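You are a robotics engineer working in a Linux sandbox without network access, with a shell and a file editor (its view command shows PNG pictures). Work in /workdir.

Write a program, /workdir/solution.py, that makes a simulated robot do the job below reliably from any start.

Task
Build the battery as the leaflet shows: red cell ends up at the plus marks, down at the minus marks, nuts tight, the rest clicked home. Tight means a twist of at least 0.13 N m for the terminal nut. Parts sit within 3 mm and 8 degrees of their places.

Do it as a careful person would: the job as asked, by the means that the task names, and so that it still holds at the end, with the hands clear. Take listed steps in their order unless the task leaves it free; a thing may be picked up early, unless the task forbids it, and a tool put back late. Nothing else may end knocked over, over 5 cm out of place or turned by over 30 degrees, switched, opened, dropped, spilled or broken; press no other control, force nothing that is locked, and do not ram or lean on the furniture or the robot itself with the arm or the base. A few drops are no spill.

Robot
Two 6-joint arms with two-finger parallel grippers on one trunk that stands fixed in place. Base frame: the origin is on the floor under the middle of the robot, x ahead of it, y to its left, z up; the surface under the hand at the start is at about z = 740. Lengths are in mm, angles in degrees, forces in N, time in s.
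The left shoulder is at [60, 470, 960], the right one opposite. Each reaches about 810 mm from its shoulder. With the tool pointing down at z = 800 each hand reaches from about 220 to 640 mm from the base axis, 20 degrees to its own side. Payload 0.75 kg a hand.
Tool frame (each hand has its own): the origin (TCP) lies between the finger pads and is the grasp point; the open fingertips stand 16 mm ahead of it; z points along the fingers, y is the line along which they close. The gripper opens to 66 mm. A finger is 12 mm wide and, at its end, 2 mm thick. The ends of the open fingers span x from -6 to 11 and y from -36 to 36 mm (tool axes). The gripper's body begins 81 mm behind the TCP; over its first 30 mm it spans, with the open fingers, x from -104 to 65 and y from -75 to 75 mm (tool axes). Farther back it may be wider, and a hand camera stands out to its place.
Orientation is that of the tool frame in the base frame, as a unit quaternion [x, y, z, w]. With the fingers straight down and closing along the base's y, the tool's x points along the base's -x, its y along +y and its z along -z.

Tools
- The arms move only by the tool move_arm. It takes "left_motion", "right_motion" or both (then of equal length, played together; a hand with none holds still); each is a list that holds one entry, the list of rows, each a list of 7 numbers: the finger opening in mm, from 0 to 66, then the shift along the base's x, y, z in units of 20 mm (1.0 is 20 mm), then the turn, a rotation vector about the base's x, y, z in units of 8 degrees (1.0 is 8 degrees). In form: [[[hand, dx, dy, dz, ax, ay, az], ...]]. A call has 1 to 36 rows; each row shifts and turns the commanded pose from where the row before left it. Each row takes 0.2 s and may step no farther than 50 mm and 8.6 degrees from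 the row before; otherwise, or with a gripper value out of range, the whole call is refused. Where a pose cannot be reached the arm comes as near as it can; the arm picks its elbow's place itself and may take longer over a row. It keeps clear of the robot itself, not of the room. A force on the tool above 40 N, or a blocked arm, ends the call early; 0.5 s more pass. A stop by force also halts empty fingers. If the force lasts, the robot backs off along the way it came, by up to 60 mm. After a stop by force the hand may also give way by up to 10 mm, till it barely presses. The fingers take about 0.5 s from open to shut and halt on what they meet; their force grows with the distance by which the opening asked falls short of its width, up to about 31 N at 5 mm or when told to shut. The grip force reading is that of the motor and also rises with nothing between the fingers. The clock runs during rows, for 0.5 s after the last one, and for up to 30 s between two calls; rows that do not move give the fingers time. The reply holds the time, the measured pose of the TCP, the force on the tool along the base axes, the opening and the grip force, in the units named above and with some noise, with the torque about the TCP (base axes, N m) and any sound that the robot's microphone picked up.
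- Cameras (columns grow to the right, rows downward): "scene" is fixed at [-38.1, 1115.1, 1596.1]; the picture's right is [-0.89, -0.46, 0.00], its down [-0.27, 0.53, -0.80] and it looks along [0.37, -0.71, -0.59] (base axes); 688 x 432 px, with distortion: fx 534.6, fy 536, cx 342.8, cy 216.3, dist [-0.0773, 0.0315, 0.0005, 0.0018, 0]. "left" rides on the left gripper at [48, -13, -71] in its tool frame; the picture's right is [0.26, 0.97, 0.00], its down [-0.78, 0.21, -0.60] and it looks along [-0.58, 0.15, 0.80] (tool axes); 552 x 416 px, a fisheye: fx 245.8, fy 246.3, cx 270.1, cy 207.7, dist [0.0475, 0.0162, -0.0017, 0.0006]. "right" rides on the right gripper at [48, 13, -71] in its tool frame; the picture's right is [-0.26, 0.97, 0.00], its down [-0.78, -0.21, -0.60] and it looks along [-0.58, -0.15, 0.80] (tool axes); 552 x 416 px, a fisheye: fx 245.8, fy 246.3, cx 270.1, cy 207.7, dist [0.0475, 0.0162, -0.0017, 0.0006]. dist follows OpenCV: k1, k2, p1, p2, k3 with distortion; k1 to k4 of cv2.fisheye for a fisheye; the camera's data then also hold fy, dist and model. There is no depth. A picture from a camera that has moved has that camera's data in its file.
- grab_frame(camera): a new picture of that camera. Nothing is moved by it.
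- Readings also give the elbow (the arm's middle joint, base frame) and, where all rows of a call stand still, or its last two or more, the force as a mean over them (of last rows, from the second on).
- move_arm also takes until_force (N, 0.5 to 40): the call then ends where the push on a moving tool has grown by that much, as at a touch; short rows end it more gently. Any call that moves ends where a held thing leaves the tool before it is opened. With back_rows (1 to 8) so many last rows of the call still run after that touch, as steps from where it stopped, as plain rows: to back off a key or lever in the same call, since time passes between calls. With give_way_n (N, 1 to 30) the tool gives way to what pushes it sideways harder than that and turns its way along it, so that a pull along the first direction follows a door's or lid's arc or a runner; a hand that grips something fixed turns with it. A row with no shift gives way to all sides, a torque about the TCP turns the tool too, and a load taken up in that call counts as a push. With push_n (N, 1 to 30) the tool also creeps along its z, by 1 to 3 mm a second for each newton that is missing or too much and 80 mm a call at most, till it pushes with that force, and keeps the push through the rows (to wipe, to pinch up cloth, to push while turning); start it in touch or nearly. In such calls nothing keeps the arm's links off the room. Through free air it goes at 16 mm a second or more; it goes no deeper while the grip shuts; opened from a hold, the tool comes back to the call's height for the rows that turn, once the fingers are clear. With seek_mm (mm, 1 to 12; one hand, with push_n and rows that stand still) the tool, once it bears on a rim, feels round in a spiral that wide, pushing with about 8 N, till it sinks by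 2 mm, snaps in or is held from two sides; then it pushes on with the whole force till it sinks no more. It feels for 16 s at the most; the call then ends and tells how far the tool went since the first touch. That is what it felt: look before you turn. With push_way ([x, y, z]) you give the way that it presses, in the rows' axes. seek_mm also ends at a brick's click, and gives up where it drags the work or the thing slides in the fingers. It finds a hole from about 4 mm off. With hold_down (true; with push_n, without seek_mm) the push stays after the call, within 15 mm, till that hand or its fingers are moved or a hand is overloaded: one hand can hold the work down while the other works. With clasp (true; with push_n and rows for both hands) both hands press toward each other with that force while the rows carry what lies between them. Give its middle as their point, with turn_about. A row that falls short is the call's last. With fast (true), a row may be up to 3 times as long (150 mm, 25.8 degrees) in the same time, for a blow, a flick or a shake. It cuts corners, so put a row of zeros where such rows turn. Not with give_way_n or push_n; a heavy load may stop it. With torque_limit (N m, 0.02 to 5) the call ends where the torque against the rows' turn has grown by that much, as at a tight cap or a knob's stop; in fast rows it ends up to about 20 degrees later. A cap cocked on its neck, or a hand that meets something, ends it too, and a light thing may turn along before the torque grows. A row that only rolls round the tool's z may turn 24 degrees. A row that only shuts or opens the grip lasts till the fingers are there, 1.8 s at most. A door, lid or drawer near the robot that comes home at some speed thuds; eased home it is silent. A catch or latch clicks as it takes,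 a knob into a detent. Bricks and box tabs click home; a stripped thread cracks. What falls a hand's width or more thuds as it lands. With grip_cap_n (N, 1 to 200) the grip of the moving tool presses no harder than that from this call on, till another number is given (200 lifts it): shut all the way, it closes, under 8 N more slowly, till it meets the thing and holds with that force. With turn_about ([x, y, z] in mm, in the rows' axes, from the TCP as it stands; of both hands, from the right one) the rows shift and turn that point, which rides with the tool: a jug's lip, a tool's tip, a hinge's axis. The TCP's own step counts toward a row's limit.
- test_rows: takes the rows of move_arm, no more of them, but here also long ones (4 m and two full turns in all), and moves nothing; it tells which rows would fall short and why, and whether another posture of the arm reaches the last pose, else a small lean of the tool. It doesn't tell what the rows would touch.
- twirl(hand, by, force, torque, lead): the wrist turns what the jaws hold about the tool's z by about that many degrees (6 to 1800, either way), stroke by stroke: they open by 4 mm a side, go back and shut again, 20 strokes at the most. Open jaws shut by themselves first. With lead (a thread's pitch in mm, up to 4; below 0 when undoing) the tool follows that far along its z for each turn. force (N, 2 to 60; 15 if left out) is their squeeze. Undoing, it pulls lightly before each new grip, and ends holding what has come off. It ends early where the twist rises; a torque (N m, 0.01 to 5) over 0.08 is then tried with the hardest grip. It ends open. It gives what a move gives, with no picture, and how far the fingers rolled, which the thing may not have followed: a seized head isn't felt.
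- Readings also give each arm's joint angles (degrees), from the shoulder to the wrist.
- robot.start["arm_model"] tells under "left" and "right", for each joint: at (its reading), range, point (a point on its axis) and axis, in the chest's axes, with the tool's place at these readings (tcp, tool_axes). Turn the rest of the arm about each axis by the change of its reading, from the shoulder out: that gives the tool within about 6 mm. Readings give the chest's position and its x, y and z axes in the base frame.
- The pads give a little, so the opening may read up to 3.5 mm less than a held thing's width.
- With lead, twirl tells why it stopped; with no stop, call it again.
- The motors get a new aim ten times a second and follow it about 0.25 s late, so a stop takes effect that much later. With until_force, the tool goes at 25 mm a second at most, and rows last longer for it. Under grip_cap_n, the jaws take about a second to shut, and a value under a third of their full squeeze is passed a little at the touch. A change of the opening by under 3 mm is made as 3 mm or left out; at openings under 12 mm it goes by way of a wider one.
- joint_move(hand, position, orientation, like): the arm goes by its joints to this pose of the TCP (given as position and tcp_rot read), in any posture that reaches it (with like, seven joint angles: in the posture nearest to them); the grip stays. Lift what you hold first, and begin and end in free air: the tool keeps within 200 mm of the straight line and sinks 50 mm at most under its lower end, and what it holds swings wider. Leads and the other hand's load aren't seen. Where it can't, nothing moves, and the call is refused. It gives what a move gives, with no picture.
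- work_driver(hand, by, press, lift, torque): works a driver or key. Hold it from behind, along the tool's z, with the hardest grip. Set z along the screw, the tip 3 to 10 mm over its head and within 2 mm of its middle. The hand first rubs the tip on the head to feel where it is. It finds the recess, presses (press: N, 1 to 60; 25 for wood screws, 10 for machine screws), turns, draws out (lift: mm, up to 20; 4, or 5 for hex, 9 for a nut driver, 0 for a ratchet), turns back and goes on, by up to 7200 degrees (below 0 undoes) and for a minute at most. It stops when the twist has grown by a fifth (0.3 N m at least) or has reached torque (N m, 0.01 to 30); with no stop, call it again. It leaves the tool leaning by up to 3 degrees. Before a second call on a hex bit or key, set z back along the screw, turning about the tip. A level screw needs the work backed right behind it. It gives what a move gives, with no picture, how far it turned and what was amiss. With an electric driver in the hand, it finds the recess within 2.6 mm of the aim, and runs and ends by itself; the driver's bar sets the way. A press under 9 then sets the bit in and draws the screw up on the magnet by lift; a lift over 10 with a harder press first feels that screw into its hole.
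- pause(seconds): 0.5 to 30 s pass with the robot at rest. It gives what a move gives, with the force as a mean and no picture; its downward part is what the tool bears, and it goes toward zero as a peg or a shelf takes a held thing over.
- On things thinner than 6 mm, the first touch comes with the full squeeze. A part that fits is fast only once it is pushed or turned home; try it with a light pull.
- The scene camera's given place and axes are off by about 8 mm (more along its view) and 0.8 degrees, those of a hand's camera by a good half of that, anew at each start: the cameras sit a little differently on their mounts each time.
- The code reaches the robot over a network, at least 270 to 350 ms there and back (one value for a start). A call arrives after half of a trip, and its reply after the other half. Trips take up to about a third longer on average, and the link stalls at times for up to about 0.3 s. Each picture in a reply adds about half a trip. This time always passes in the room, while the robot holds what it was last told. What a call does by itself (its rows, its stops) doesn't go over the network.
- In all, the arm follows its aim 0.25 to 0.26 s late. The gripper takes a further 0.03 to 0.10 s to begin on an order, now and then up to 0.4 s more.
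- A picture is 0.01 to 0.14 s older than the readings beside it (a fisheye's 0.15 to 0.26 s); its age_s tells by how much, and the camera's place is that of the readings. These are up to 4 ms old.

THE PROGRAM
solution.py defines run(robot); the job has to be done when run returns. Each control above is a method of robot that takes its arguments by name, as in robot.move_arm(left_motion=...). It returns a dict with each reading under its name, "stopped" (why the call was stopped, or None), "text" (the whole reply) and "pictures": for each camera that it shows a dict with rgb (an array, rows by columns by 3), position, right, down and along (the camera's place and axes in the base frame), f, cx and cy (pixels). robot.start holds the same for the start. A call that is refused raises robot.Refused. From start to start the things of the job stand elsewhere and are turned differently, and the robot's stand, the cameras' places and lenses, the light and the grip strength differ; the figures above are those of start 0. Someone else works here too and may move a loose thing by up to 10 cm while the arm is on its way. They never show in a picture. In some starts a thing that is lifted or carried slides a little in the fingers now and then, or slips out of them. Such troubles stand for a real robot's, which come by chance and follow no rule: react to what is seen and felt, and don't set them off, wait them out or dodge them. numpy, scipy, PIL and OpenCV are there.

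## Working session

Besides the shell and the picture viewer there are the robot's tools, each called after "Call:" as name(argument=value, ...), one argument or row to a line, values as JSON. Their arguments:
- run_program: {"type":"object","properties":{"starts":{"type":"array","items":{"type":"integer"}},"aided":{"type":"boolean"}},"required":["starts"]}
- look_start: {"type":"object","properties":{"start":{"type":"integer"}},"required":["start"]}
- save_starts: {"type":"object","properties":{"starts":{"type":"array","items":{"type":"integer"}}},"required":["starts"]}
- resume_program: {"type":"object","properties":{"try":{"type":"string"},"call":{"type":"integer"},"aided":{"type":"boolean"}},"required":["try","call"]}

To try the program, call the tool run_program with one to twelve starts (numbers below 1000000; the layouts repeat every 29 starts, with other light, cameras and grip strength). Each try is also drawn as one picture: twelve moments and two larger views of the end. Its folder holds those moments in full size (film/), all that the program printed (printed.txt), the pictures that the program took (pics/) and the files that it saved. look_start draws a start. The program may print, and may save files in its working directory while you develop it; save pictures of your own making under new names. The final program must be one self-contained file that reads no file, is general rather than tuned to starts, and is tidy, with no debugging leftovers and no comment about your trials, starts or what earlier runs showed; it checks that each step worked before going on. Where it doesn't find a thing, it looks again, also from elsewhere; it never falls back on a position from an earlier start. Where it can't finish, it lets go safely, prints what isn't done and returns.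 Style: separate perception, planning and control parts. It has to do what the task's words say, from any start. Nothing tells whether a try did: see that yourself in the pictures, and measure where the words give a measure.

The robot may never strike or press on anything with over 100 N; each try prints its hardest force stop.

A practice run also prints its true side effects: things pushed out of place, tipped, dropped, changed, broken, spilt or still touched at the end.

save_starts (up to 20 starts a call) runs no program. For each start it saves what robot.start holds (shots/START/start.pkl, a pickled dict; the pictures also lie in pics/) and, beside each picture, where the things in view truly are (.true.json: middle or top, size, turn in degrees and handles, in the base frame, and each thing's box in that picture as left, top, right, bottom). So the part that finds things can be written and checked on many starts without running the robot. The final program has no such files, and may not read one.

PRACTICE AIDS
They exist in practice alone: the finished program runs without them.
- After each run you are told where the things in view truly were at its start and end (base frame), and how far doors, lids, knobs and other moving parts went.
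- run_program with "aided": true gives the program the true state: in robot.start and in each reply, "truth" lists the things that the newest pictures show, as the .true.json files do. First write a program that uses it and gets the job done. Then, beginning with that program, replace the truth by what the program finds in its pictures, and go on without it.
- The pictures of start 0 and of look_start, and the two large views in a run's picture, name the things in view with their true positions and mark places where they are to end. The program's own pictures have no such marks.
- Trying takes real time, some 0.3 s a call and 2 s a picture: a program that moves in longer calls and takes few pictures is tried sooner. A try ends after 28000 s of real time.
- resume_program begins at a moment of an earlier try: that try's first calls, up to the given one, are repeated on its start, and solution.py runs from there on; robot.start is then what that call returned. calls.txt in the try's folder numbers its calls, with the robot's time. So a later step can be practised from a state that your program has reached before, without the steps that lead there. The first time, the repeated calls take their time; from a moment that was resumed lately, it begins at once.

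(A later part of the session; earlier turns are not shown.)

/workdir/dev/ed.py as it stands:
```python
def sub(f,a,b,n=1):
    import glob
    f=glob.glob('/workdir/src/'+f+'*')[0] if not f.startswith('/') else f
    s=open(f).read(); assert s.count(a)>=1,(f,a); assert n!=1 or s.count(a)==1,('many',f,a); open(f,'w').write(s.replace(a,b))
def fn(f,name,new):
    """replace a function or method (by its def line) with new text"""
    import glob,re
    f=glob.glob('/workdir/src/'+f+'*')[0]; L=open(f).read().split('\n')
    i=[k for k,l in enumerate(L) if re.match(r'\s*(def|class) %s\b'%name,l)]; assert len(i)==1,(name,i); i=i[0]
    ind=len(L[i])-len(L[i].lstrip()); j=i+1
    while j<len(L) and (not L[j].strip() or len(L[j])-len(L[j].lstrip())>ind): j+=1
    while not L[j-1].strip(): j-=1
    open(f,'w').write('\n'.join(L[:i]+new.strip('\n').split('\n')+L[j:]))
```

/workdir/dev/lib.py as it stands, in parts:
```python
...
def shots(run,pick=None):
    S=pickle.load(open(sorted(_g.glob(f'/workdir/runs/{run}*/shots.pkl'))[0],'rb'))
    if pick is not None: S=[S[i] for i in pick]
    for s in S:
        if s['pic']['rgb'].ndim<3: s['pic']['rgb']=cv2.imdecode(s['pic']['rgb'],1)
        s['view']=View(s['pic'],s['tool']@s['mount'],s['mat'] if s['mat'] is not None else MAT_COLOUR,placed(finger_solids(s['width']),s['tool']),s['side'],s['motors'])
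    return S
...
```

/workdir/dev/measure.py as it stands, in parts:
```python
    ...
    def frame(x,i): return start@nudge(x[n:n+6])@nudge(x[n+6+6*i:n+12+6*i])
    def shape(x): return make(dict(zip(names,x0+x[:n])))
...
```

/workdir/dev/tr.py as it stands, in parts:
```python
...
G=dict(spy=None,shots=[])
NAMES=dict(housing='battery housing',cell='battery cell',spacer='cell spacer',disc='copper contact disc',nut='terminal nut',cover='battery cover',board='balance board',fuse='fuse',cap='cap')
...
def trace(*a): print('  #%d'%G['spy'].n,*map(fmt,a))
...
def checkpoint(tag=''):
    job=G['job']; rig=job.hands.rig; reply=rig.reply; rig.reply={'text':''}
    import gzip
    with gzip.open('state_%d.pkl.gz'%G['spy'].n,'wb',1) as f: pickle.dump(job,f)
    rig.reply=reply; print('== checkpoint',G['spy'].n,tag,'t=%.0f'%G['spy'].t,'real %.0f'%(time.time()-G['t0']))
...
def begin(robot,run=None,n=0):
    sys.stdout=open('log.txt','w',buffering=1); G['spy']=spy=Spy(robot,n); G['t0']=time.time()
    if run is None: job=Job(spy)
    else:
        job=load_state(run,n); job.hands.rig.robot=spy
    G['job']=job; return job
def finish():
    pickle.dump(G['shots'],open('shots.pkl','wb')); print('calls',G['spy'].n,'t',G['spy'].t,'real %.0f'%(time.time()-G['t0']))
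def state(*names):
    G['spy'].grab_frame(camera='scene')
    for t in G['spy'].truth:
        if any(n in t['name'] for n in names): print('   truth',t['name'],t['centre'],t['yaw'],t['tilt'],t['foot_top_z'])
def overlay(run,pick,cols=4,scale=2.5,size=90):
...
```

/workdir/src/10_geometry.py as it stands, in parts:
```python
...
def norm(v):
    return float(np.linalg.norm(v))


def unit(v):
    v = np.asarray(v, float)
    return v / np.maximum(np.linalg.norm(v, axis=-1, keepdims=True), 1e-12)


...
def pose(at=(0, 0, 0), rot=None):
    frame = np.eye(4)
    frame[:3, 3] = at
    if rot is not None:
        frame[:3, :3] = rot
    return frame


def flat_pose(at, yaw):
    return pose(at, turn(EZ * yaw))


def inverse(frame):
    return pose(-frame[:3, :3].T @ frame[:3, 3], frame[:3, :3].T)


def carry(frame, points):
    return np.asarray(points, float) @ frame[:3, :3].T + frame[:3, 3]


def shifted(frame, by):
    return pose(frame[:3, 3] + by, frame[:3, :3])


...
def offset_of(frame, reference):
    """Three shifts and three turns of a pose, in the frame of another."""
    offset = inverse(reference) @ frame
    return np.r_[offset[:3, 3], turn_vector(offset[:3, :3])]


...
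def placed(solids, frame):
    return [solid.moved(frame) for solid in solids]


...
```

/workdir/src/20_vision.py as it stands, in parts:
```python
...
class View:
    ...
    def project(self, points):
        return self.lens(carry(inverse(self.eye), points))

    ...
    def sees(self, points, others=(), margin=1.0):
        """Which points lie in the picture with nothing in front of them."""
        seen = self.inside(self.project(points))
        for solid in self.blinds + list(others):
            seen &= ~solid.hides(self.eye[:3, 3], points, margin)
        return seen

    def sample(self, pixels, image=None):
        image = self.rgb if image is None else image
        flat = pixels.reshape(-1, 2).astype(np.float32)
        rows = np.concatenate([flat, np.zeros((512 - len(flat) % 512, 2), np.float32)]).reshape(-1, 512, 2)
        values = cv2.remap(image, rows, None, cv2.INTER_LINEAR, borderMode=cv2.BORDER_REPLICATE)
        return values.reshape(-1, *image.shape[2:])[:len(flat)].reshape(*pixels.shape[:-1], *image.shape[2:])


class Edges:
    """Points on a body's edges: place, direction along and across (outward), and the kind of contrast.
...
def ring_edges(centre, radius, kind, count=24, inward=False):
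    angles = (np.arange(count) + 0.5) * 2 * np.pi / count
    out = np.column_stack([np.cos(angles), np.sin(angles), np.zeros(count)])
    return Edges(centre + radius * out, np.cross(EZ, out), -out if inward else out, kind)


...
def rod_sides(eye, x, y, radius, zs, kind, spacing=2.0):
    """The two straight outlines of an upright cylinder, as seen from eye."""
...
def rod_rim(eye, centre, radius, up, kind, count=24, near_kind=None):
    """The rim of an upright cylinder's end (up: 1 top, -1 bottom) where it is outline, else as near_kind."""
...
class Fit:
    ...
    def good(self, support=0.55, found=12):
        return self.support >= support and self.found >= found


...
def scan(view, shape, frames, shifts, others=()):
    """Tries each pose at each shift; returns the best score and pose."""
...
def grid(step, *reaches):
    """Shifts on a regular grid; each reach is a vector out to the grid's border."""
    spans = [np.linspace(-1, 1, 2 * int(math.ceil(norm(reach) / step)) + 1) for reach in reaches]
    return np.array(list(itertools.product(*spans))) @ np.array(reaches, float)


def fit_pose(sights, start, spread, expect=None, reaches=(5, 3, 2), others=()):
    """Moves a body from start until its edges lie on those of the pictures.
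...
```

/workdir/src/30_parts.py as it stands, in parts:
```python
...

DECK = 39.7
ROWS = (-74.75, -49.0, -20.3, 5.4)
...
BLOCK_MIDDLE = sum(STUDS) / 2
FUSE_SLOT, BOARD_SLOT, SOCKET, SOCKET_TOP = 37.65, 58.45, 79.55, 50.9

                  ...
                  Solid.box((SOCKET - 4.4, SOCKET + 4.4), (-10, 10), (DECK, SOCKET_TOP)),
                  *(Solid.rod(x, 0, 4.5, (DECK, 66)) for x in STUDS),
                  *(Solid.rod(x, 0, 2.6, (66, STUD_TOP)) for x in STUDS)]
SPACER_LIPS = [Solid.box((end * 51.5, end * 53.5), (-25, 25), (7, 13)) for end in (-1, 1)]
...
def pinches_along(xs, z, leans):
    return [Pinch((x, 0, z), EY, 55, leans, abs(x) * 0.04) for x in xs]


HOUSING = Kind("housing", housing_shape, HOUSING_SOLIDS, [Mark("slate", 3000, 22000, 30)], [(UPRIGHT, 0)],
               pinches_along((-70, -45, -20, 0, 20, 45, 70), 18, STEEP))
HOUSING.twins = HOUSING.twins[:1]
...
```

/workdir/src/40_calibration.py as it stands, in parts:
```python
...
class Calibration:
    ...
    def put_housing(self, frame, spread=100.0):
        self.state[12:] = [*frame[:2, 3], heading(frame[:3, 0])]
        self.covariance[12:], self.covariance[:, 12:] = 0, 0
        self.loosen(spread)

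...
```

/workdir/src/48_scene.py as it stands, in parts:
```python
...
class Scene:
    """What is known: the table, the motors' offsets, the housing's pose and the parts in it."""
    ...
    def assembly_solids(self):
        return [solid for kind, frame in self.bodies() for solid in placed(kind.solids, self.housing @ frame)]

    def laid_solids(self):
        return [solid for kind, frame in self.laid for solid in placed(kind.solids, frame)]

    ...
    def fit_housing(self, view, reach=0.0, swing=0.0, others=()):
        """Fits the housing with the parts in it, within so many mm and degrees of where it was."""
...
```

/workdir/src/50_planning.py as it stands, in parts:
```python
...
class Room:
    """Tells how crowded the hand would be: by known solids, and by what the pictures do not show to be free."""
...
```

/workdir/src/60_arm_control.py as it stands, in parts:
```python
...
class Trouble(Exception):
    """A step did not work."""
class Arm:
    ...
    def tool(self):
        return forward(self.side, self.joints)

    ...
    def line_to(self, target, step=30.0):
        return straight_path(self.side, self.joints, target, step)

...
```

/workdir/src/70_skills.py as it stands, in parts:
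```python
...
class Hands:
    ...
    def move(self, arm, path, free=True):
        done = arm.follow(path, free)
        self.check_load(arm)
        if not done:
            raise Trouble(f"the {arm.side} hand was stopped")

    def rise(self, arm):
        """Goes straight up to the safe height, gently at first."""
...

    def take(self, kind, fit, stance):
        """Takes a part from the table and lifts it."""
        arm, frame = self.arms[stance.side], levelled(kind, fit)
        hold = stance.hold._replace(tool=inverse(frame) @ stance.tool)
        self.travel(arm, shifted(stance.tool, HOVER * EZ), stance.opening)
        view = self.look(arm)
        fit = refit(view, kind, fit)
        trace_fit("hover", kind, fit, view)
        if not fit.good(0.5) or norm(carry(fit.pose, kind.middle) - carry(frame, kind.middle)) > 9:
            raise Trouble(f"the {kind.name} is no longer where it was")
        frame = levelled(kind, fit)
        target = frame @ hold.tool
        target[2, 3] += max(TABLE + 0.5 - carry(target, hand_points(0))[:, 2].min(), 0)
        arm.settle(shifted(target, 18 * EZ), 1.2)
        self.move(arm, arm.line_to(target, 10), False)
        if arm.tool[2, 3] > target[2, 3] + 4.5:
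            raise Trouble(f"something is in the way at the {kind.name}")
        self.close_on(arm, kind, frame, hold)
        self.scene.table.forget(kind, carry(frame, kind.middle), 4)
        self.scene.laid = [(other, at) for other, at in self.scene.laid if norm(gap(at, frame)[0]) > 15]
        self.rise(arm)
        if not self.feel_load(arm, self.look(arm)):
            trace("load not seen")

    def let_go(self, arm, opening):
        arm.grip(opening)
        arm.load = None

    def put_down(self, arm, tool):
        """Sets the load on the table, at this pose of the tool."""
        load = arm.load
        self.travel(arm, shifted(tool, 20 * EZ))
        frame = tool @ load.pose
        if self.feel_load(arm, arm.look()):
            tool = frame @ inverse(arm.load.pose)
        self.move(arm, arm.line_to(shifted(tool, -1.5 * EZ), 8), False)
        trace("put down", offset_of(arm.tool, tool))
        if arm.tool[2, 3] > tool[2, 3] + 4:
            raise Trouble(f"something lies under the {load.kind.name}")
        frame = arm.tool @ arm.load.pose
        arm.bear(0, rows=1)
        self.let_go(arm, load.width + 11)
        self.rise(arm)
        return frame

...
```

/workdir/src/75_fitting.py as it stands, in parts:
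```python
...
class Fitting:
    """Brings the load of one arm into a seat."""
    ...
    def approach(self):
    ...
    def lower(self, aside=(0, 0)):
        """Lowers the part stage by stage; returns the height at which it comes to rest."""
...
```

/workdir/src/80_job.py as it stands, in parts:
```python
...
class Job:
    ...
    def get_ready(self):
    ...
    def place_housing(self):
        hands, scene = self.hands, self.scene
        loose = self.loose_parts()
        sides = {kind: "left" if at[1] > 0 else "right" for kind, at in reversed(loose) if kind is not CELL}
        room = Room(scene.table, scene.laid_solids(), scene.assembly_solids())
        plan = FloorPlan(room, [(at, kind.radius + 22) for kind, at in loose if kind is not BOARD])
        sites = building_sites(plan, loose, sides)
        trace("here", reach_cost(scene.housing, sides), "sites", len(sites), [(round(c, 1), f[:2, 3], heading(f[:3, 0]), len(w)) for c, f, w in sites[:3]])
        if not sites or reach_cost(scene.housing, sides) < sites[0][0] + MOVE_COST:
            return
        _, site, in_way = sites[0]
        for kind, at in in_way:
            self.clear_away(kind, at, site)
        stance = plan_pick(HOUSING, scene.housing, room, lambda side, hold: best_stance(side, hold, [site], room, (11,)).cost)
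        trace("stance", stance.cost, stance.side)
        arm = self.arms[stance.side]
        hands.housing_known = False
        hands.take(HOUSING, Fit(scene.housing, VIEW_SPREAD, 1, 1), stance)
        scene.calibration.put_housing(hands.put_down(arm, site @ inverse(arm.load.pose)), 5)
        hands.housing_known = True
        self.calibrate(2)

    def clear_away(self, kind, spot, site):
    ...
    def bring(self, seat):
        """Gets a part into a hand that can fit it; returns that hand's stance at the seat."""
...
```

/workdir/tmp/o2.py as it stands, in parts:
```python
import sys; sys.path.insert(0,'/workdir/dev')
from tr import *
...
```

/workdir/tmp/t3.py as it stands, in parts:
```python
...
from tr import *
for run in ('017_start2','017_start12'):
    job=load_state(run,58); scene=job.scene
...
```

View /workdir/tmp/a.png

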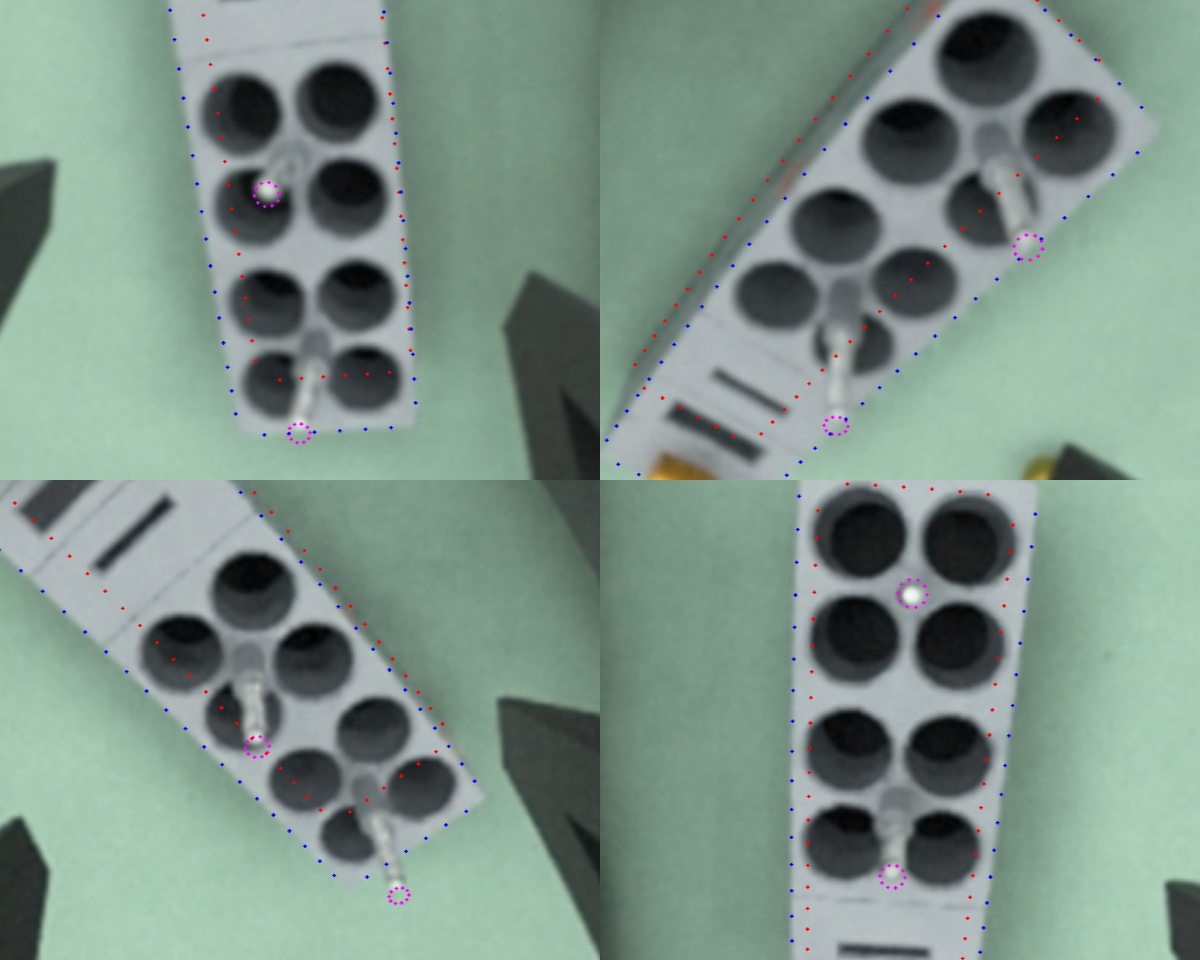

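```bash
cd /workdir; cat > tmp/o3.py <<'E'
import sys; sys.path.insert(0,'/workdir/dev')
from tr import *
import glob
res=[]
for run in ('020','018','017_start2','017_start12'):
  for i,s in enumerate(shots(run)):
    if s['load'] or norm(s['H'][:2,3])<1: continue
    v=s['view']; sc=Scene(); sc.calibration.put_housing(s['H'])
    if norm(v.eye[:2,3]-s['H'][:2,3])>200: continue
    f=sc.fit_housing(v,10,4); H=f.pose
    if not f.good(.9,250): continue
    eye=carry(inverse(H),v.eye[:3,3]); out=[]
    for y in (-27.5,27.5):
        if eye[1]*np.sign(y)>70:
            zs=np.arange(-10,8,.25); xs=np.arange(-60,60,3.)
            P=np.array([[(x,y,z) for x in xs] for z in zs]); c=v.sample(v.project(carry(H,P))).mean(1)
            g=(c[:,1]-(c[:,0]+c[:,2])/2)/c.sum(1); d=-np.gradient(g); out.append(('bottom',zs[d.argmax()]))
    for x in STUDS:
        r=eye-[x,0,90]
        if norm(r[:2])>.6*r[2]:
            zs=np.arange(78,100,.25); c=v.sample(v.project(carry(H,[(x,0,z) for z in zs])))
            d=np.linalg.norm(np.gradient(c,axis=0),axis=1); z=zs[d.argmax()]
            out.append(('stud',round(z-2.5*r[2]/norm(r[:2]),1),round(d.max(),1)))
    if out: print(run,i,eye.round(),[(o[0],*map(float,o[1:])) for o in out])
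E
python3 tmp/o3.py
```

```text
020 10 [-93. -59. 206.] [('stud', 84.0, 8.300000190734863)]
020 11 [ 52. -42. 230.] [('stud', 83.1, 14.300000190734863)]
018 19 [ 61. -19. 229.] [('stud', 81.7, 5.300000190734863)]
018 21 [ 44.  84. 214.] [('bottom', -0.25), ('stud', 83.0, 7.199999809265137), ('stud', 86.6, 5.199999809265137)]
018 22 [ 42.  43. 230.] [('stud', 81.4, 9.399999618530273)]
018 23 [ 66. 134. 170.] [('bottom', -0.25), ('stud', 86.4, 10.899999618530273), ('stud', 96.4, 22.600000381469727)]
018 24 [-60.  66. 222.] [('stud', 82.6, 17.899999618530273)]
017_start2 19 [ 40.  87. 223.] [('bottom', -0.5), ('stud', 82.3, 7.099999904632568), ('stud', 87.1, 10.300000190734863)]
017_start2 20 [ 54. -42. 229.] [('stud', 89.9, 0.4000000059604645)]
017_start2 21 [149.  49. 176.] [('stud', 86.8, 20.799999237060547), ('stud', 85.2, 13.899999618530273)]
017_start2 22 [ 97. -66. 222.] [('stud', 84.1, 16.700000762939453), ('stud', 81.8, 15.300000190734863)]
017_start2 23 [ -16. -123.  211.] [('bottom', -0.75), ('stud', 83.2, 12.100000381469727), ('stud', 87.6, 29.0)]
017_start12 20 [ 62. -12. 228.] [('stud', 86.0, 8.699999809265137)]
017_start12 21 [-32. -92. 217.] [('bottom', -0.75), ('stud', 80.5, 10.399999618530273), ('stud', 86.7, 11.800000190734863)]
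017_start12 23 [-133.  -77.  170.] [('bottom', -0.25), ('stud', 84.3, 7.699999809265137), ('stud', 96.6, 24.200000762939453)]
017_start12 24 [ 16. -90. 215.] [('bottom', 0.25), ('stud', 86.6, 24.299999237060547), ('stud', 83.2, 18.299999237060547)]
017_start12 27 [165. -14. 207.] [('stud', 87.7, 18.600000381469727), ('stud', 87.1, 10.899999618530273)]
```

```bash
cd /workdir; cat > tmp/o4.py <<'E'
import sys; sys.path.insert(0,'/workdir/dev')
from tr import *
import glob
R=collections.defaultdict(list)
for run in ('020','018','017_start2','017_start12'):
  for i,s in enumerate(shots(run)):
    if s['load'] or norm(s['H'][:2,3])<1 or not s['truth']: continue
    v=s['view']; sc=Scene(); sc.calibration.put_housing(s['H'])
    if norm(v.eye[:2,3]-s['H'][:2,3])>200: continue
    f=sc.fit_housing(v,10,4); H=f.pose
    if not f.good(.9,250): continue
    th=[t for t in s['truth'] if 'housing' in t['name']]
    if not th: continue
    th=th[0]; HT=flat_pose([*th['centre'][:2],740],th['yaw'])
    v.eye=HT@inverse(H)@v.eye; v.blinds=placed(v.blinds,HT@inverse(H))
    for k in (CELL,COVER,DISC,SPACER,NUT):
        for t in s['truth']:
            if NAMES[k.name] in t['name'] and t['tilt']==0 and norm(np.array(t['centre'][:2])-HT[:2,3])<200:
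                F=flat_pose([*t['centre'][:2],t['foot_top_z'][0]],t['yaw'])
                st=scan(v,k.shape,[F],grid(1.5,6*EX,6*EY))[1]
                g=fit_pose([(v,k.shape)],st,[10,10,10,.3,.3,3],F)
                if g.good(.8,30):
                    d=g.pose[:3,3]-F[:3,3]; ray=F[:3,3]-v.eye[:3,3]
                    R[k.name].append((d[2],100*(d@unit(ray))/norm(ray),norm(ray)))
for k,a in R.items(): a=np.array(a); print(k,len(a),'dz',a[:,0].round(1),'pct',np.median(a[:,1]))
E
python3 tmp/o4.py; python3 - <<'E'
import json,glob
d=json.load(open(glob.glob('/workdir/shots/25/pics/*scene*.true.json')[0]))
for t in (d if isinstance(d,list) else d['things']): print({k:v for k,v in t.items() if k in('name','size','foot_top_z','size_mm')})
E
```

```text
nut 14 dz [-7.6 -6.4 -7.  -3.2 -3.5 -5.3 -8.3 -6.  -6.4 -4.7 -5.3 -0.9 -3.2 -5. ] pct 1.667260019854136
cell 16 dz [-8.3 -6.3 -5.6 -5.9 -4.1 -8.2 -7.3 -7.4 -6.2 -5.8 -5.4 -5.6 -6.8 -7.6 -7.6 -4.9] pct 2.468463264139812
cover 2 dz [2.3 0.6] pct -0.9340728858133125
disc 6 dz [-7.1 -5.7 -5.  -3.3 -3.7 -0.5] pct 1.1845371918480152
spacer 4 dz [-6.4 -6.8 -6.8 -6. ] pct 2.304299662241727
{'name': 'battery housing', 'size': [182.0, 55.0, 92.0], 'foot_top_z': [740.0, 832.0]}
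{'name': 'battery cell', 'size': [21.0, 21.0, 70.0], 'foot_top_z': [740.0, 810.0]}
{'name': 'battery cell', 'size': [21.0, 21.0, 70.0], 'foot_top_z': [740.0, 810.0]}
{'name': 'battery cell', 'size': [21.0, 21.0, 70.0], 'foot_top_z': [744.0, 814.0]}
{'name': 'battery cell', 'size': [21.0, 21.0, 70.0], 'foot_top_z': [740.0, 810.0]}
{'name': 'battery cell', 'size': [21.0, 21.0, 70.0], 'foot_top_z': [744.0, 814.0]}
{'name': 'battery cell', 'size': [21.0, 21.0, 70.0], 'foot_top_z': [744.0, 814.0]}
{'name': 'battery cell', 'size': [21.0, 21.0, 70.0], 'foot_top_z': [744.0, 814.0]}
{'name': 'battery cell', 'size': [21.0, 21.0, 70.0], 'foot_top_z': [740.0, 810.0]}
{'name': 'cell spacer', 'size': [112.0, 55.0, 13.0], 'foot_top_z': [740.0, 753.0]}
{'name': 'copper contact disc', 'size': [45.0, 45.0, 11.0], 'foot_top_z': [740.0, 751.0]}
{'name': 'copper contact disc', 'size': [45.0, 45.0, 11.0], 'foot_top_z': [740.0, 751.0]}
{'name': 'terminal nut', 'size': [19.0, 19.0, 14.0], 'foot_top_z': [740.0, 754.0]}
{'name': 'terminal nut', 'size': [19.0, 19.0, 14.0], 'foot_top_z': [754.0, 768.0]}
{'name': 'battery cover', 'size': [112.0, 55.0, 30.0], 'foot_top_z': [740.0, 770.0]}
{'name': 'balance board', 'size': [8.0, 32.0, 42.0], 'foot_top_z': [741.0, 783.0]}
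```

```bash
cd /workdir; cd dev; python3 - <<'E'
from ed import *
sub('30_','DECK = 39.7','DECK = 44.0')
sub('30_','79.55, 50.9','79.55, 55.2')
sub('30_','pinches_along((-70, -45, -20, 0, 20, 45, 70), 18, STEEP)','pinches_along((-70, -45, -20, 0, 20, 45, 70), 24, STEEP)')
sub('30_','Solid.rod(x, 0, 4.5, (DECK, 66))','Solid.rod(x, 0, 4.5, (DECK, 62))')
sub('30_','Solid.rod(x, 0, 2.6, (66, STUD_TOP))','Solid.rod(x, 0, 2.6, (62, STUD_TOP))')
sub('70_','''        self.move(arm, arm.line_to(target, 10), False)
        if arm.tool[2, 3] > target[2, 3] + 4.5:
            raise Trouble(f"something is in the way at the {kind.name}")
''','''        if not self.descend(arm, target):
            raise Trouble(f"something is in the way at the {kind.name}")
''')
sub('70_','''    def take(self, kind, fit, stance):''','''    def descend(self, arm, target):
        """Goes down to a pose among things; tells whether nothing held the hand up."""
        for beyond in (0, 2):
            self.move(arm, arm.line_to(shifted(target, -beyond * EZ), 10), False)
            if arm.tool[2, 3] < target[2, 3] + 2:
                break
        return arm.tool[2, 3] < target[2, 3] + 3.5

    def take(self, kind, fit, stance):''')
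sub('70_','''        self.move(arm, arm.line_to(shifted(tool, -1.5 * EZ), 8), False)
        trace("put down", offset_of(arm.tool, tool))
        if arm.tool[2, 3] > tool[2, 3] + 4:
''','''        if not self.descend(arm, shifted(tool, -1.0 * EZ)):
''')
sub('80_','''        _, site, in_way = sites[0]
        for kind, at in in_way:
            self.clear_away(kind, at, site)
''','''        _, site, in_way = sites[0]
        for kind, at in in_way:
            self.clear_away(kind, at, site)
        room = Room(scene.table, scene.laid_solids(), scene.assembly_solids())
''')
E
cd ..; cat > solution.py <<'E'
import sys; sys.path.insert(0,'/workdir/dev')
from tr import *
def run(robot):
  job=begin(robot)
  try:
    job.get_ready(); checkpoint('ready')
    job.place_housing(); checkpoint('placed')
    for seat in SEATS[:8]:
        G['verbose']=seat is SEATS[4]
        st=job.bring(seat); checkpoint('brought')
        F=Fitting(job.hands,seat,st); F.approach(); F.aim(); F.lower(); arm=F.arm
        job.hands.let_go(arm,st.opening); job.hands.rise(arm); job.scene.fitted.append(seat); checkpoint('fitted')
  except Exception: traceback.print_exc(file=sys.stdout)
  finally: finish()
E
```

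```text
(no output)
```

Call:
run_program(
  starts=[25],
  aided=true,
)

```text
start 25: the program ran to its end; ended at 525 s after 252 calls; force stops 0; side effects: none; picture: runs/022_start25/film.png
truly, at the start (base frame, mm): battery housing middle [383.0, 101.0, 786.0], turned 170.0 degrees; battery cell middle [476.0, 463.0, 775.0], turned -38.0 degrees; battery cell middle [366.0, 320.0, 775.0], turned -148.0 degrees; battery cell middle [444.0, 300.0, 779.0], turned -90.0 degrees; battery cell middle [602.0, 119.0, 775.0], turned 85.0 degrees; battery cell middle [496.0, 400.0, 779.0], turned -90.0 degrees; battery cell middle [496.0, 350.0, 779.0], turned -90.0 degrees; battery cell middle [496.0, 300.0, 779.0], turned -90.0 degrees; battery cell middle [572.0, 75.0, 775.0], turned 132.0 degrees; cell spacer middle [592.0, 414.0, 746.0], turned 31.0 degrees; copper contact disc middle [498.0, -9.0, 746.0], turned -165.0 degrees; copper contact disc middle [421.0, -377.0, 746.0], turned 65.0 degrees; terminal nut middle [398.0, -69.0, 747.0], turned -89.0 degrees; terminal nut middle [423.0, -129.0, 761.0], turned 166.0 degrees; battery cover middle [329.0, -69.0, 755.0], turned -71.0 degrees; balance board middle [500.0, -257.0, 762.0], turned -90.0 degrees
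truly, at the end (base frame, mm): battery housing middle [270.0, -33.0, 786.0], turned -89.0 degrees; battery cell middle [257.0, -13.0, 779.0], turned -103.0 degrees; battery cell middle [281.0, -12.0, 779.0], turned -75.0 degrees; battery cell middle [444.0, 300.0, 779.0], turned -90.0 degrees; battery cell middle [281.0, 42.0, 779.0], turned 11.0 degrees; battery cell middle [496.0, 400.0, 779.0], turned -90.0 degrees; battery cell middle [496.0, 350.0, 779.0], turned -90.0 degrees; battery cell middle [496.0, 300.0, 779.0], turned -90.0 degrees; battery cell middle [255.0, 42.0, 779.0], turned 166.0 degrees; cell spacer middle [592.0, 414.0, 746.0], turned 31.0 degrees; copper contact disc middle [498.0, -9.0, 746.0], turned -165.0 degrees; copper contact disc middle [421.0, -377.0, 746.0], turned 65.0 degrees; terminal nut middle [398.0, -69.0, 747.0], turned -89.0 degrees; terminal nut middle [423.0, -129.0, 761.0], turned 166.0 degrees; battery cover middle [495.0, -469.0, 755.0], turned -179.0 degrees; balance board middle [500.0, -257.0, 762.0], turned -90.0 degrees
```

```bash
cd /workdir; cat runs/022*/log.txt | cut -c1-170 | grep -v "^  File\|^      \|lower [123][0-9]\.7\|lower [23]" | sed -n '8,200p' | awk 'NR<34 || /checkpoint|#[0-9]* move_arm|Trouble|Error|ways|pick|mv|offered|grip/'
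```

```text
  #56 housing right 0.96 350 [-0.6 -1.4 -1.3 -0.1 0.2 -0.1] H [381.1 103.4 169.4] off [-0.4 -0.3 -0.0 0.9 1.7 0.5]
  #58 housing right 0.96 314 [-0.8 0.9 0.0 0.3 0.2 0.4] H [381.6 103.8 169.6] off [-0.4 -0.3 -0.1 1.2 1.6 0.2]
== checkpoint 58 ready t=125 real 76
  #58 here 126.1 sites 4508 [(15.6, array([270., -30.]), -90.00000000000001, 2), (16.1, array([270., -20.]), -90.00000000000001, 2), (16.1, array([270., -40.]), -90.00000
  #60 look cover s25 sup 1.00 130 [328.0 -67.9 753.9] err [-1.0 1.1 -1.1] tilt 1/0 yaw -1.1 
  #62 again cover s26 sup 1.00 130 [326.6 -68.0 755.0] err [-2.4 1.0 -0.0] tilt 1/0 yaw -1.1 
  #64 hover cover s27 sup 1.00 110 [326.6 -66.6 756.7] err [-2.4 2.4 1.7] tilt 1/0 yaw -1.1 
  #70 grip 53.7 55 [-0.6 -1.2 -0.8 0.6 -0.2 0.1]
  #72 held cover s28 sup 0.99 93 [327.2 -67.1 870.3] err [-2.8 0.9 -0.7] tilt 1/0 yaw -0.9 [-0.6 -0.1 -1.0 -0.1 0.7 0.3]
  #72 aside 0.1 [-1.0 0.0 0.0 494.5 0.0 1.0 0.0 -470.0 -0.0 0.0 -1.0 769.9 0.0 0.0 0.0 1.0]
  #74 held cover s29 sup 1.00 93 [494.3 -468.9 778.5] err [-3.7 0.1 2.5] tilt 1/1 yaw -0.9 [-0.0 -0.1 0.1 -0.1 0.1 -0.1]
  #81 look cover s30 sup 0.00 0 [286.8 -38.8 755.0] err [-208.2 430.2 0.0] tilt 0/0 yaw -1.0 
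  #81 stance 0.8 left
  #84 hover housing s31 sup 0.97 252 [380.8 103.9 785.8] err [-2.2 2.9 -0.2] tilt 0/0 yaw -0.4 
  #87 grip 54.6 55 [0.9 0.4 0.7 0.0 0.0 -0.0]
  #89 held housing s32 sup 0.97 236 [379.9 104.9 898.8] err [-2.1 2.9 -0.2] tilt 1/0 yaw -0.3 [0.6 -0.1 0.2 -0.1 -0.2 -0.1]
  #92 held housing s33 sup 0.93 227 [269.5 -28.7 806.7] err [-1.5 1.3 0.7] tilt 0/1 yaw -1.1 [-0.1 0.0 -0.0 0.0 0.1 -0.0]
  #98 housing left 0.99 359 [1.1 0.6 -0.1 -0.0 -0.6 0.1] H [269.6 -31.4 -90.1] off [0.6 -0.1 0.1 -0.3 1.7 -2.0]
  #100 housing left 0.97 364 [-0.9 0.2 -0.6 0.5 0.1 -0.0] H [269.8 -31.4 -90.0] off [0.7 -0.1 0.1 -0.4 1.7 -1.9]
  #103 housing right 0.94 334 [0.6 0.2 0.7 0.5 -0.9 -0.3] H [269.3 -31.2 -90.0] off [-0.5 -0.3 0.1 1.4 1.3 0.0]
  #105 housing right 0.99 340 [-1.6 -0.6 -1.7 0.4 -0.2 -0.2] H [268.1 -31.2 -89.9] off [-0.5 -0.4 0.0 1.4 1.6 -0.2]
== checkpoint 105 placed t=233 real 141
  #108 look cell s38 sup 0.75 66 [568.8 77.9 775.8] err [-3.2 2.9 0.8] tilt 1/0 
  #110 again cell s39 sup 0.98 89 [569.6 77.8 773.7] err [-2.4 2.8 -1.3] tilt 1/0 
  #110 pick 4.2 left 35 [0.4 -0.4 -0.9]
  #112 hover cell s40 sup 0.96 86 [569.4 78.9 774.2] err [-2.6 3.9 -0.8] tilt 1/0 
  #115 grip 19.8 21 [2.2 0.3 1.6 -0.1 0.3 -0.2]
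  #117 held cell s41 sup 0.99 72 [568.6 79.7 886.1] err [-3.4 3.7 -0.9] tilt 1/1 [0.1 -0.6 0.7 -0.7 -0.1 -0.1]
== checkpoint 117 brought t=261 real 156
  #120 held cell s42 sup 0.99 72 [254.8 42.8 891.7] err [-2.2 0.8 -0.3] tilt 1/1 [-0.1 0.2 -0.1 -0.0 -0.0 0.0]
  #120 housing left 0.98 344 [-0.4 -0.5 -1.2 0.3 0.1 0.0] H [267.5 -31.4 -89.6] off [0.4 -0.1 0.1 -0.3 1.8 -2.7]
  #122 held cell s43 sup 0.97 71 [253.0 41.6 830.7] err [-4.0 0.6 0.7] tilt 0/1 [-0.5 0.3 0.1 0.3 0.3 -0.0]
  #122 aim housing s43 sup 0.94 307 [267.0 -31.7 785.3] err [-4.0 1.3 -0.7] tilt 0/0 yaw -0.7 [0.2 -0.4 0.1 -0.1 0.0 -0.0]
== checkpoint 136 fitted t=290 real 175
  #141 pick 4.0 left 35 [0.4 -0.3 -0.9]
  #148 grip 19.8 21 [0.2 -0.0 0.0 -0.0 -0.2 -0.3]
== checkpoint 150 brought t=323 real 192
== checkpoint 171 fitted t=357 real 213
  #175 pick 0.0 left 35 [-0.0 -0.0 -1.0]
  #180 grip 19.8 21 [-0.3 0.5 0.3 -0.0 0.1 0.3]
== checkpoint 182 brought t=381 real 227
== checkpoint 193 fitted t=401 real 238
  #205 pick 0.3 left 35 [-0.0 -0.0 -1.0]
  #210 grip 19.8 21 [0.1 -0.6 1.5 0.1 0.1 0.1]
== checkpoint 212 brought t=444 real 262
== checkpoint 230 fitted t=473 real 282
  #231      mv l free 12 by [200.7 308.0 1.3] res [0.1 -1.5 -0.3] [0.2 -0.2 -0.0] dq [-2.7 0.5 -0.2 2.5 -1.7 -3.5] F [6.6 -2.3 -1.7] span 474
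  #233      mv l free 20 by [5.6 19.9 3.5] res [-1.1 -0.6 1.4] [-0.1 0.1 -0.0] dq [-0.5 -2.4 1.2 -1.6 1.3 0.6] F [2.2 -0.7 -2.6] span 473
  #235      mv l free 4 by [-50.2 0.6 -4.5] res [0.9 0.1 0.0] [0.0 -0.1 0.0] dq [0.1 0.6 -1.0 1.1 -0.8 -0.5] F [2.8 -1.2 -2.1] span 426
  #237      mv l free 21 by [-5.8 -18.5 3.1] res [2.0 -0.9 2.6] [-0.1 -0.3 -0.1] dq [0.1 -0.5 -4.8 -0.1 2.2 1.5] F [-2.3 1.9 0.4] span 430
  #239      mv l free 5 by [50.5 98.2 -5.7] res [1.8 -0.8 3.5] [-0.3 -0.3 0.2] dq [0.7 -1.9 -4.5 -3.2 2.9 0.2] F [-3.0 0.2 1.1] span 449
  #241      mv l free 20 by [-0.8 21.9 -0.5] res [0.7 -0.3 0.4] [0.2 -0.2 0.1] dq [-1.5 -0.3 -0.3 3.0 -1.5 -4.2] F [3.1 0.1 -1.8] span 447
  #243      mv l free 4 by [-1.4 -52.3 -3.4] res [2.2 0.3 2.8] [-0.1 -0.4 -0.1] dq [1.2 -1.6 -3.3 -0.2 0.3 1.9] F [-3.0 1.1 1.3] span 456
  #245      mv l free 21 by [-2.3 -16.8 0.8] res [2.3 -1.3 -0.3] [0.0 -0.1 -0.5] dq [-1.0 4.2 -6.3 0.7 1.4 3.3] F [-2.8 0.3 1.1] span 461
  #247      mv l free 1 by [9.0 -12.8 -3.4] res [1.6 -1.0 0.2] [-0.1 -0.1 -0.2] dq [-0.4 2.4 -4.4 -0.2 0.8 1.6] F [-5.3 2.0 -0.4] span 474
  #249      mv l free 14 by [14.1 -61.6 -5.2] res [2.3 -1.3 1.7] [-0.2 -0.2 0.0] dq [0.1 1.7 -6.4 -1.1 1.6 0.4] F [-3.8 2.2 0.2] span 509
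  #250 pick 7.9 left 35 [0.0 0.0 -1.0]
  #251      mv l free 24 by [-20.0 36.4 -28.3] res [0.3 0.3 -0.6] [0.1 0.0 0.3] dq [0.1 1.0 -0.6 0.9 -0.1 -2.8] F [-2.3 0.0 2.1] span 475
    st=job.bring(seat); checkpoint('brought')
    arm = next((arm for arm in self.arms.values() if arm.load), None) or self.fetch(seat, ways)
    raise Trouble(f"the {kind.name} is no longer where it was")
lib.Trouble: the cell is no longer where it was
```

```bash
cd /workdir; grep -n "cell s\|checkpoint" runs/022*/log.txt | sed -n '/#19[4-9]\|#20[0-9]\|#2[345]/p' | cut -c1-140; python3 - <<'E'
import sys; sys.path.insert(0,'/workdir/dev')
from tr import *
S=shots('022'); I=[i for i,s in enumerate(S) if s['n']>230]
overlay('022',I[:8]+I[-4:],4,2.2,70)
E
```

```text
90:  #195 look cell s61 sup 0.48 42 [491.0 402.6 777.6] err [-5.0 2.6 -1.4] tilt 0/0 
91:  #197 again cell s62 sup 0.48 42 [491.3 401.9 778.0] err [-4.7 1.9 -1.0] tilt 0/0 
92:  #199 look cell s63 sup 0.48 43 [490.7 352.1 777.9] err [-5.3 2.1 -1.1] tilt 1/0 
93:  #201 again cell s64 sup 0.48 42 [491.0 352.1 778.2] err [-5.0 2.1 -0.8] tilt 0/0 
94:  #203 look cell s65 sup 0.82 73 [361.0 321.9 773.7] err [-5.0 1.9 -1.3] tilt 1/0 
95:  #205 again cell s66 sup 0.79 69 [360.9 321.6 773.9] err [-5.1 1.6 -1.1] tilt 1/0 
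97:  #207 hover cell s67 sup 0.82 72 [361.4 321.4 774.4] err [-4.6 1.4 -0.6] tilt 1/0 
115:  #232 look cell s73 sup 0.48 43 [491.1 302.0 778.1] err [-4.9 2.0 -0.9] tilt 1/0 
117:  #234 again cell s74 sup 0.47 41 [491.7 302.3 778.3] err [-4.3 2.3 -0.7] tilt 0/0 
119:  #236 look cell s75 sup 0.48 42 [440.1 302.0 778.1] err [-3.9 2.0 -0.9] tilt 1/0 
121:  #238 again cell s76 sup 0.48 43 [439.8 302.3 778.2] err [-4.2 2.3 -0.8] tilt 0/0 
123:  #240 look cell s77 sup 0.48 42 [490.7 402.7 778.0] err [-5.3 2.7 -1.0] tilt 0/0 
125:  #242 again cell s78 sup 0.46 41 [491.4 402.3 778.3] err [-4.6 2.3 -0.7] tilt 0/0 
127:  #244 look cell s79 sup 0.47 41 [491.6 352.4 778.7] err [-4.4 2.4 -0.3] tilt 1/0 
129:  #246 again cell s80 sup 0.48 42 [491.3 352.5 778.4] err [-4.7 2.5 -0.6] tilt 0/0 
131:  #248 look cell s81 sup 0.48 40 [491.5 302.2 777.8] err [-4.5 2.2 -1.2] tilt 1/0 
133:  #250 again cell s82 sup 0.61 55 [492.0 302.9 778.4] err [-4.0 2.9 -0.6] tilt 1/0 
136:  #252 hover cell s83 sup 0.48 42 [491.1 301.9 778.0] err [-4.9 1.9 -1.0] tilt 1/0 
```

View /workdir/tmp/a.png

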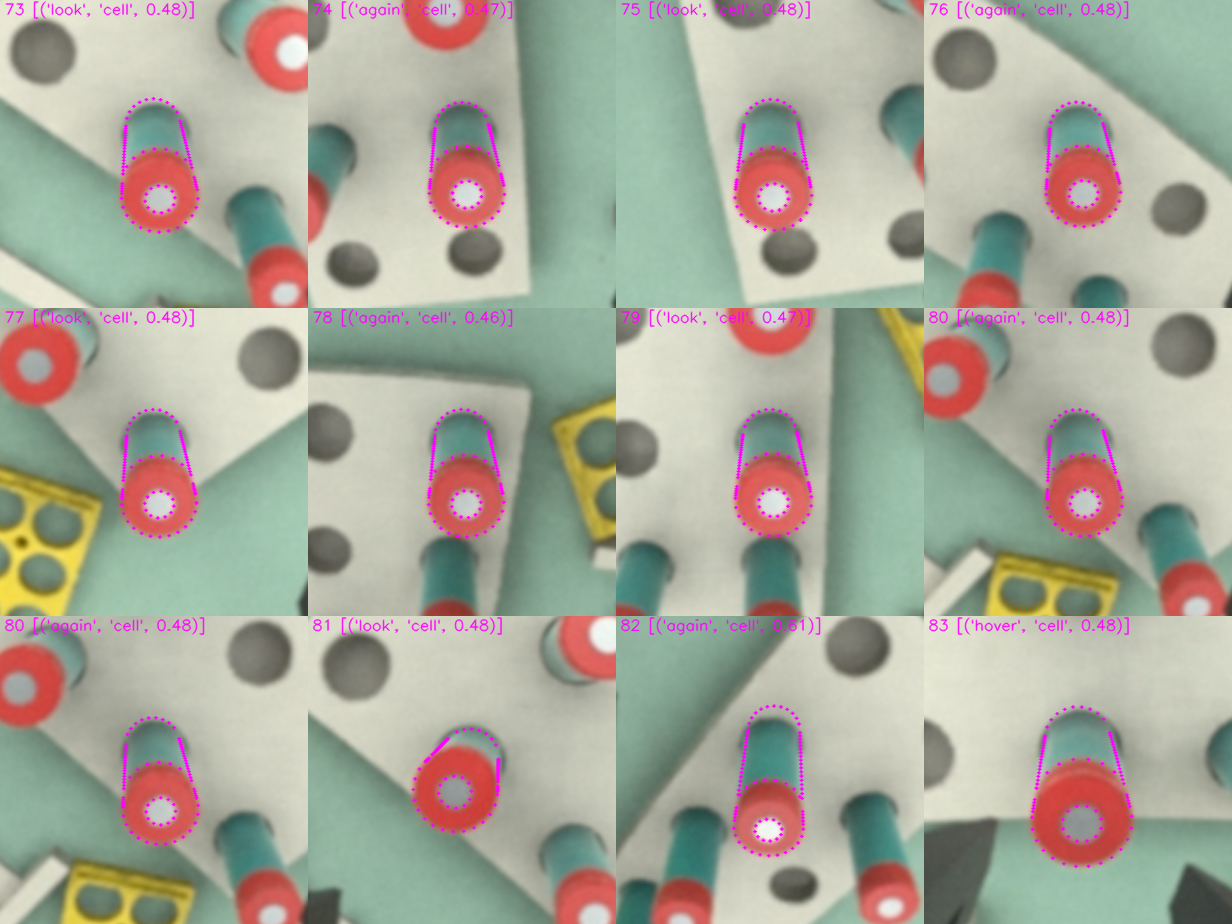

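```bash
cd /workdir/dev; python3 - <<'E'
from ed import *
fn('20_','visible_edges','''
def visible_edges(view, shape, frame, others=()):
    """The edges of a shape at this pose that the view should show, in the shape's own frame.

    Edges that run away from the eye are thinned out as much as they look shortened.
    """
    eye = carry(inverse(frame), view.eye[:3, 3])
    edges = shape(eye)
    lengths = np.linalg.norm(np.cross(edges.along, unit(edges.points - eye)), axis=1)
    edges = edges[np.diff(np.round(np.cumsum(lengths)), prepend=0) > 0]
    return edges[view.sees(carry(frame, edges.points), others)] if len(edges) else edges
''')
fn('30_','cell_shape','''
def cell_shape(eye):
    steep = unit(eye - 35 * EZ)[2]
    edges = rod_sides(eye, 0, 0, 10.5, (16 if steep > 0.6 else 1, 56), "any" if abs(steep) > 0.8 else "teal", 3)
    edges += rod_sides(eye, 0, 0, 10.5, (59, 69.5), "red") + rod_rim(eye, 69.4 * EZ, 10.5, 1, "red")
    band = ring_edges(58.3 * EZ, 10.5, "red", 20)
    edges += Edges(band.points, band.along, -EZ, "red")[(unit(eye - band.points) * band.across).sum(1) > 0.12]
    if steep < 0.6:
        edges += rod_rim(eye, 0 * EZ, 10.5, -1, "teal")
    if unit(eye - 70 * EZ)[2] > 0.3:
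        edges += ring_edges(70.2 * EZ, 4.1, "red", 12, inward=True)
    return edges
''')
E
cd ..; cat > solution.py <<'E'
import sys; sys.path.insert(0,'/workdir/dev')
from tr import *
def run(robot):
  job=begin(robot,'022',230)
  try:
    for seat in SEATS[4:8]:
        st=job.bring(seat); checkpoint('brought')
        F=Fitting(job.hands,seat,st); F.approach(); F.aim(); F.lower(); arm=F.arm
        job.hands.let_go(arm,st.opening); job.hands.rise(arm); job.scene.fitted.append(seat); checkpoint('fitted')
  except Exception: traceback.print_exc(file=sys.stdout)
  finally: finish()
E
cat > dev/log.sh <<'E'
#!/bin/bash
# log.sh RUN [grep -v pattern]
cat /workdir/runs/$1*/log.txt | cut -c1-${W:-175} | grep -v "^  File\|^     *[~^a-z]\|^Traceback${2:+\|$2}"
E
chmod +x dev/log.sh
```

```text
(no output)
```

Call:
resume_program(
  try="022_start25",
  call=230,
  aided=true,
)

```text
start 25: the program ran to its end; ended at 823 s after 173 calls; force stops 0; side effects: none; picture: runs/023_start25/film.png
truly, at the start (base frame, mm): battery housing middle [383.0, 101.0, 786.0], turned 170.0 degrees; battery cell middle [476.0, 463.0, 775.0], turned -38.0 degrees; battery cell middle [366.0, 320.0, 775.0], turned -148.0 degrees; battery cell middle [444.0, 300.0, 779.0], turned -90.0 degrees; battery cell middle [602.0, 119.0, 775.0], turned 85.0 degrees; battery cell middle [496.0, 400.0, 779.0], turned -90.0 degrees; battery cell middle [496.0, 350.0, 779.0], turned -90.0 degrees; battery cell middle [496.0, 300.0, 779.0], turned -90.0 degrees; battery cell middle [572.0, 75.0, 775.0], turned 132.0 degrees; cell spacer middle [592.0, 414.0, 746.0], turned 31.0 degrees; copper contact disc middle [498.0, -9.0, 746.0], turned -165.0 degrees; copper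 contact disc middle [421.0, -377.0, 746.0], turned 65.0 degrees; terminal nut middle [398.0, -69.0, 747.0], turned -89.0 degrees; terminal nut middle [423.0, -129.0, 761.0], turned 166.0 degrees; battery cover middle [329.0, -69.0, 755.0], turned -71.0 degrees; balance board middle [500.0, -257.0, 762.0], turned -90.0 degrees
truly, at the end (base frame, mm): battery housing middle [270.0, -33.0, 786.0], turned -89.0 degrees; battery cell middle [257.0, -13.0, 779.0], turned -103.0 degrees; battery cell middle [281.0, -12.0, 779.0], turned -75.0 degrees; battery cell middle [282.0, 17.0, 779.0], turned 1.0 degrees; battery cell middle [281.0, 42.0, 779.0], turned 11.0 degrees; battery cell middle [283.0, -37.0, 779.0], turned -133.0 degrees; battery cell middle [257.0, -38.0, 779.0], turned 151.0 degrees; battery cell middle [256.0, 16.0, 779.0], turned 150.0 degrees; battery cell middle [255.0, 42.0, 779.0], turned 166.0 degrees; cell spacer middle [592.0, 414.0, 746.0], turned 31.0 degrees; copper contact disc middle [498.0, -9.0, 746.0], turned -165.0 degrees; copper contact disc middle [421.0, -377.0, 746.0], turned 65.0 degrees; terminal nut middle [398.0, -69.0, 747.0], turned -89.0 degrees; terminal nut middle [423.0, -129.0, 761.0], turned 166.0 degrees; battery cover middle [495.0, -469.0, 755.0], turned -179.0 degrees; balance board middle [500.0, -257.0, 762.0], turned -90.0 degrees
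```

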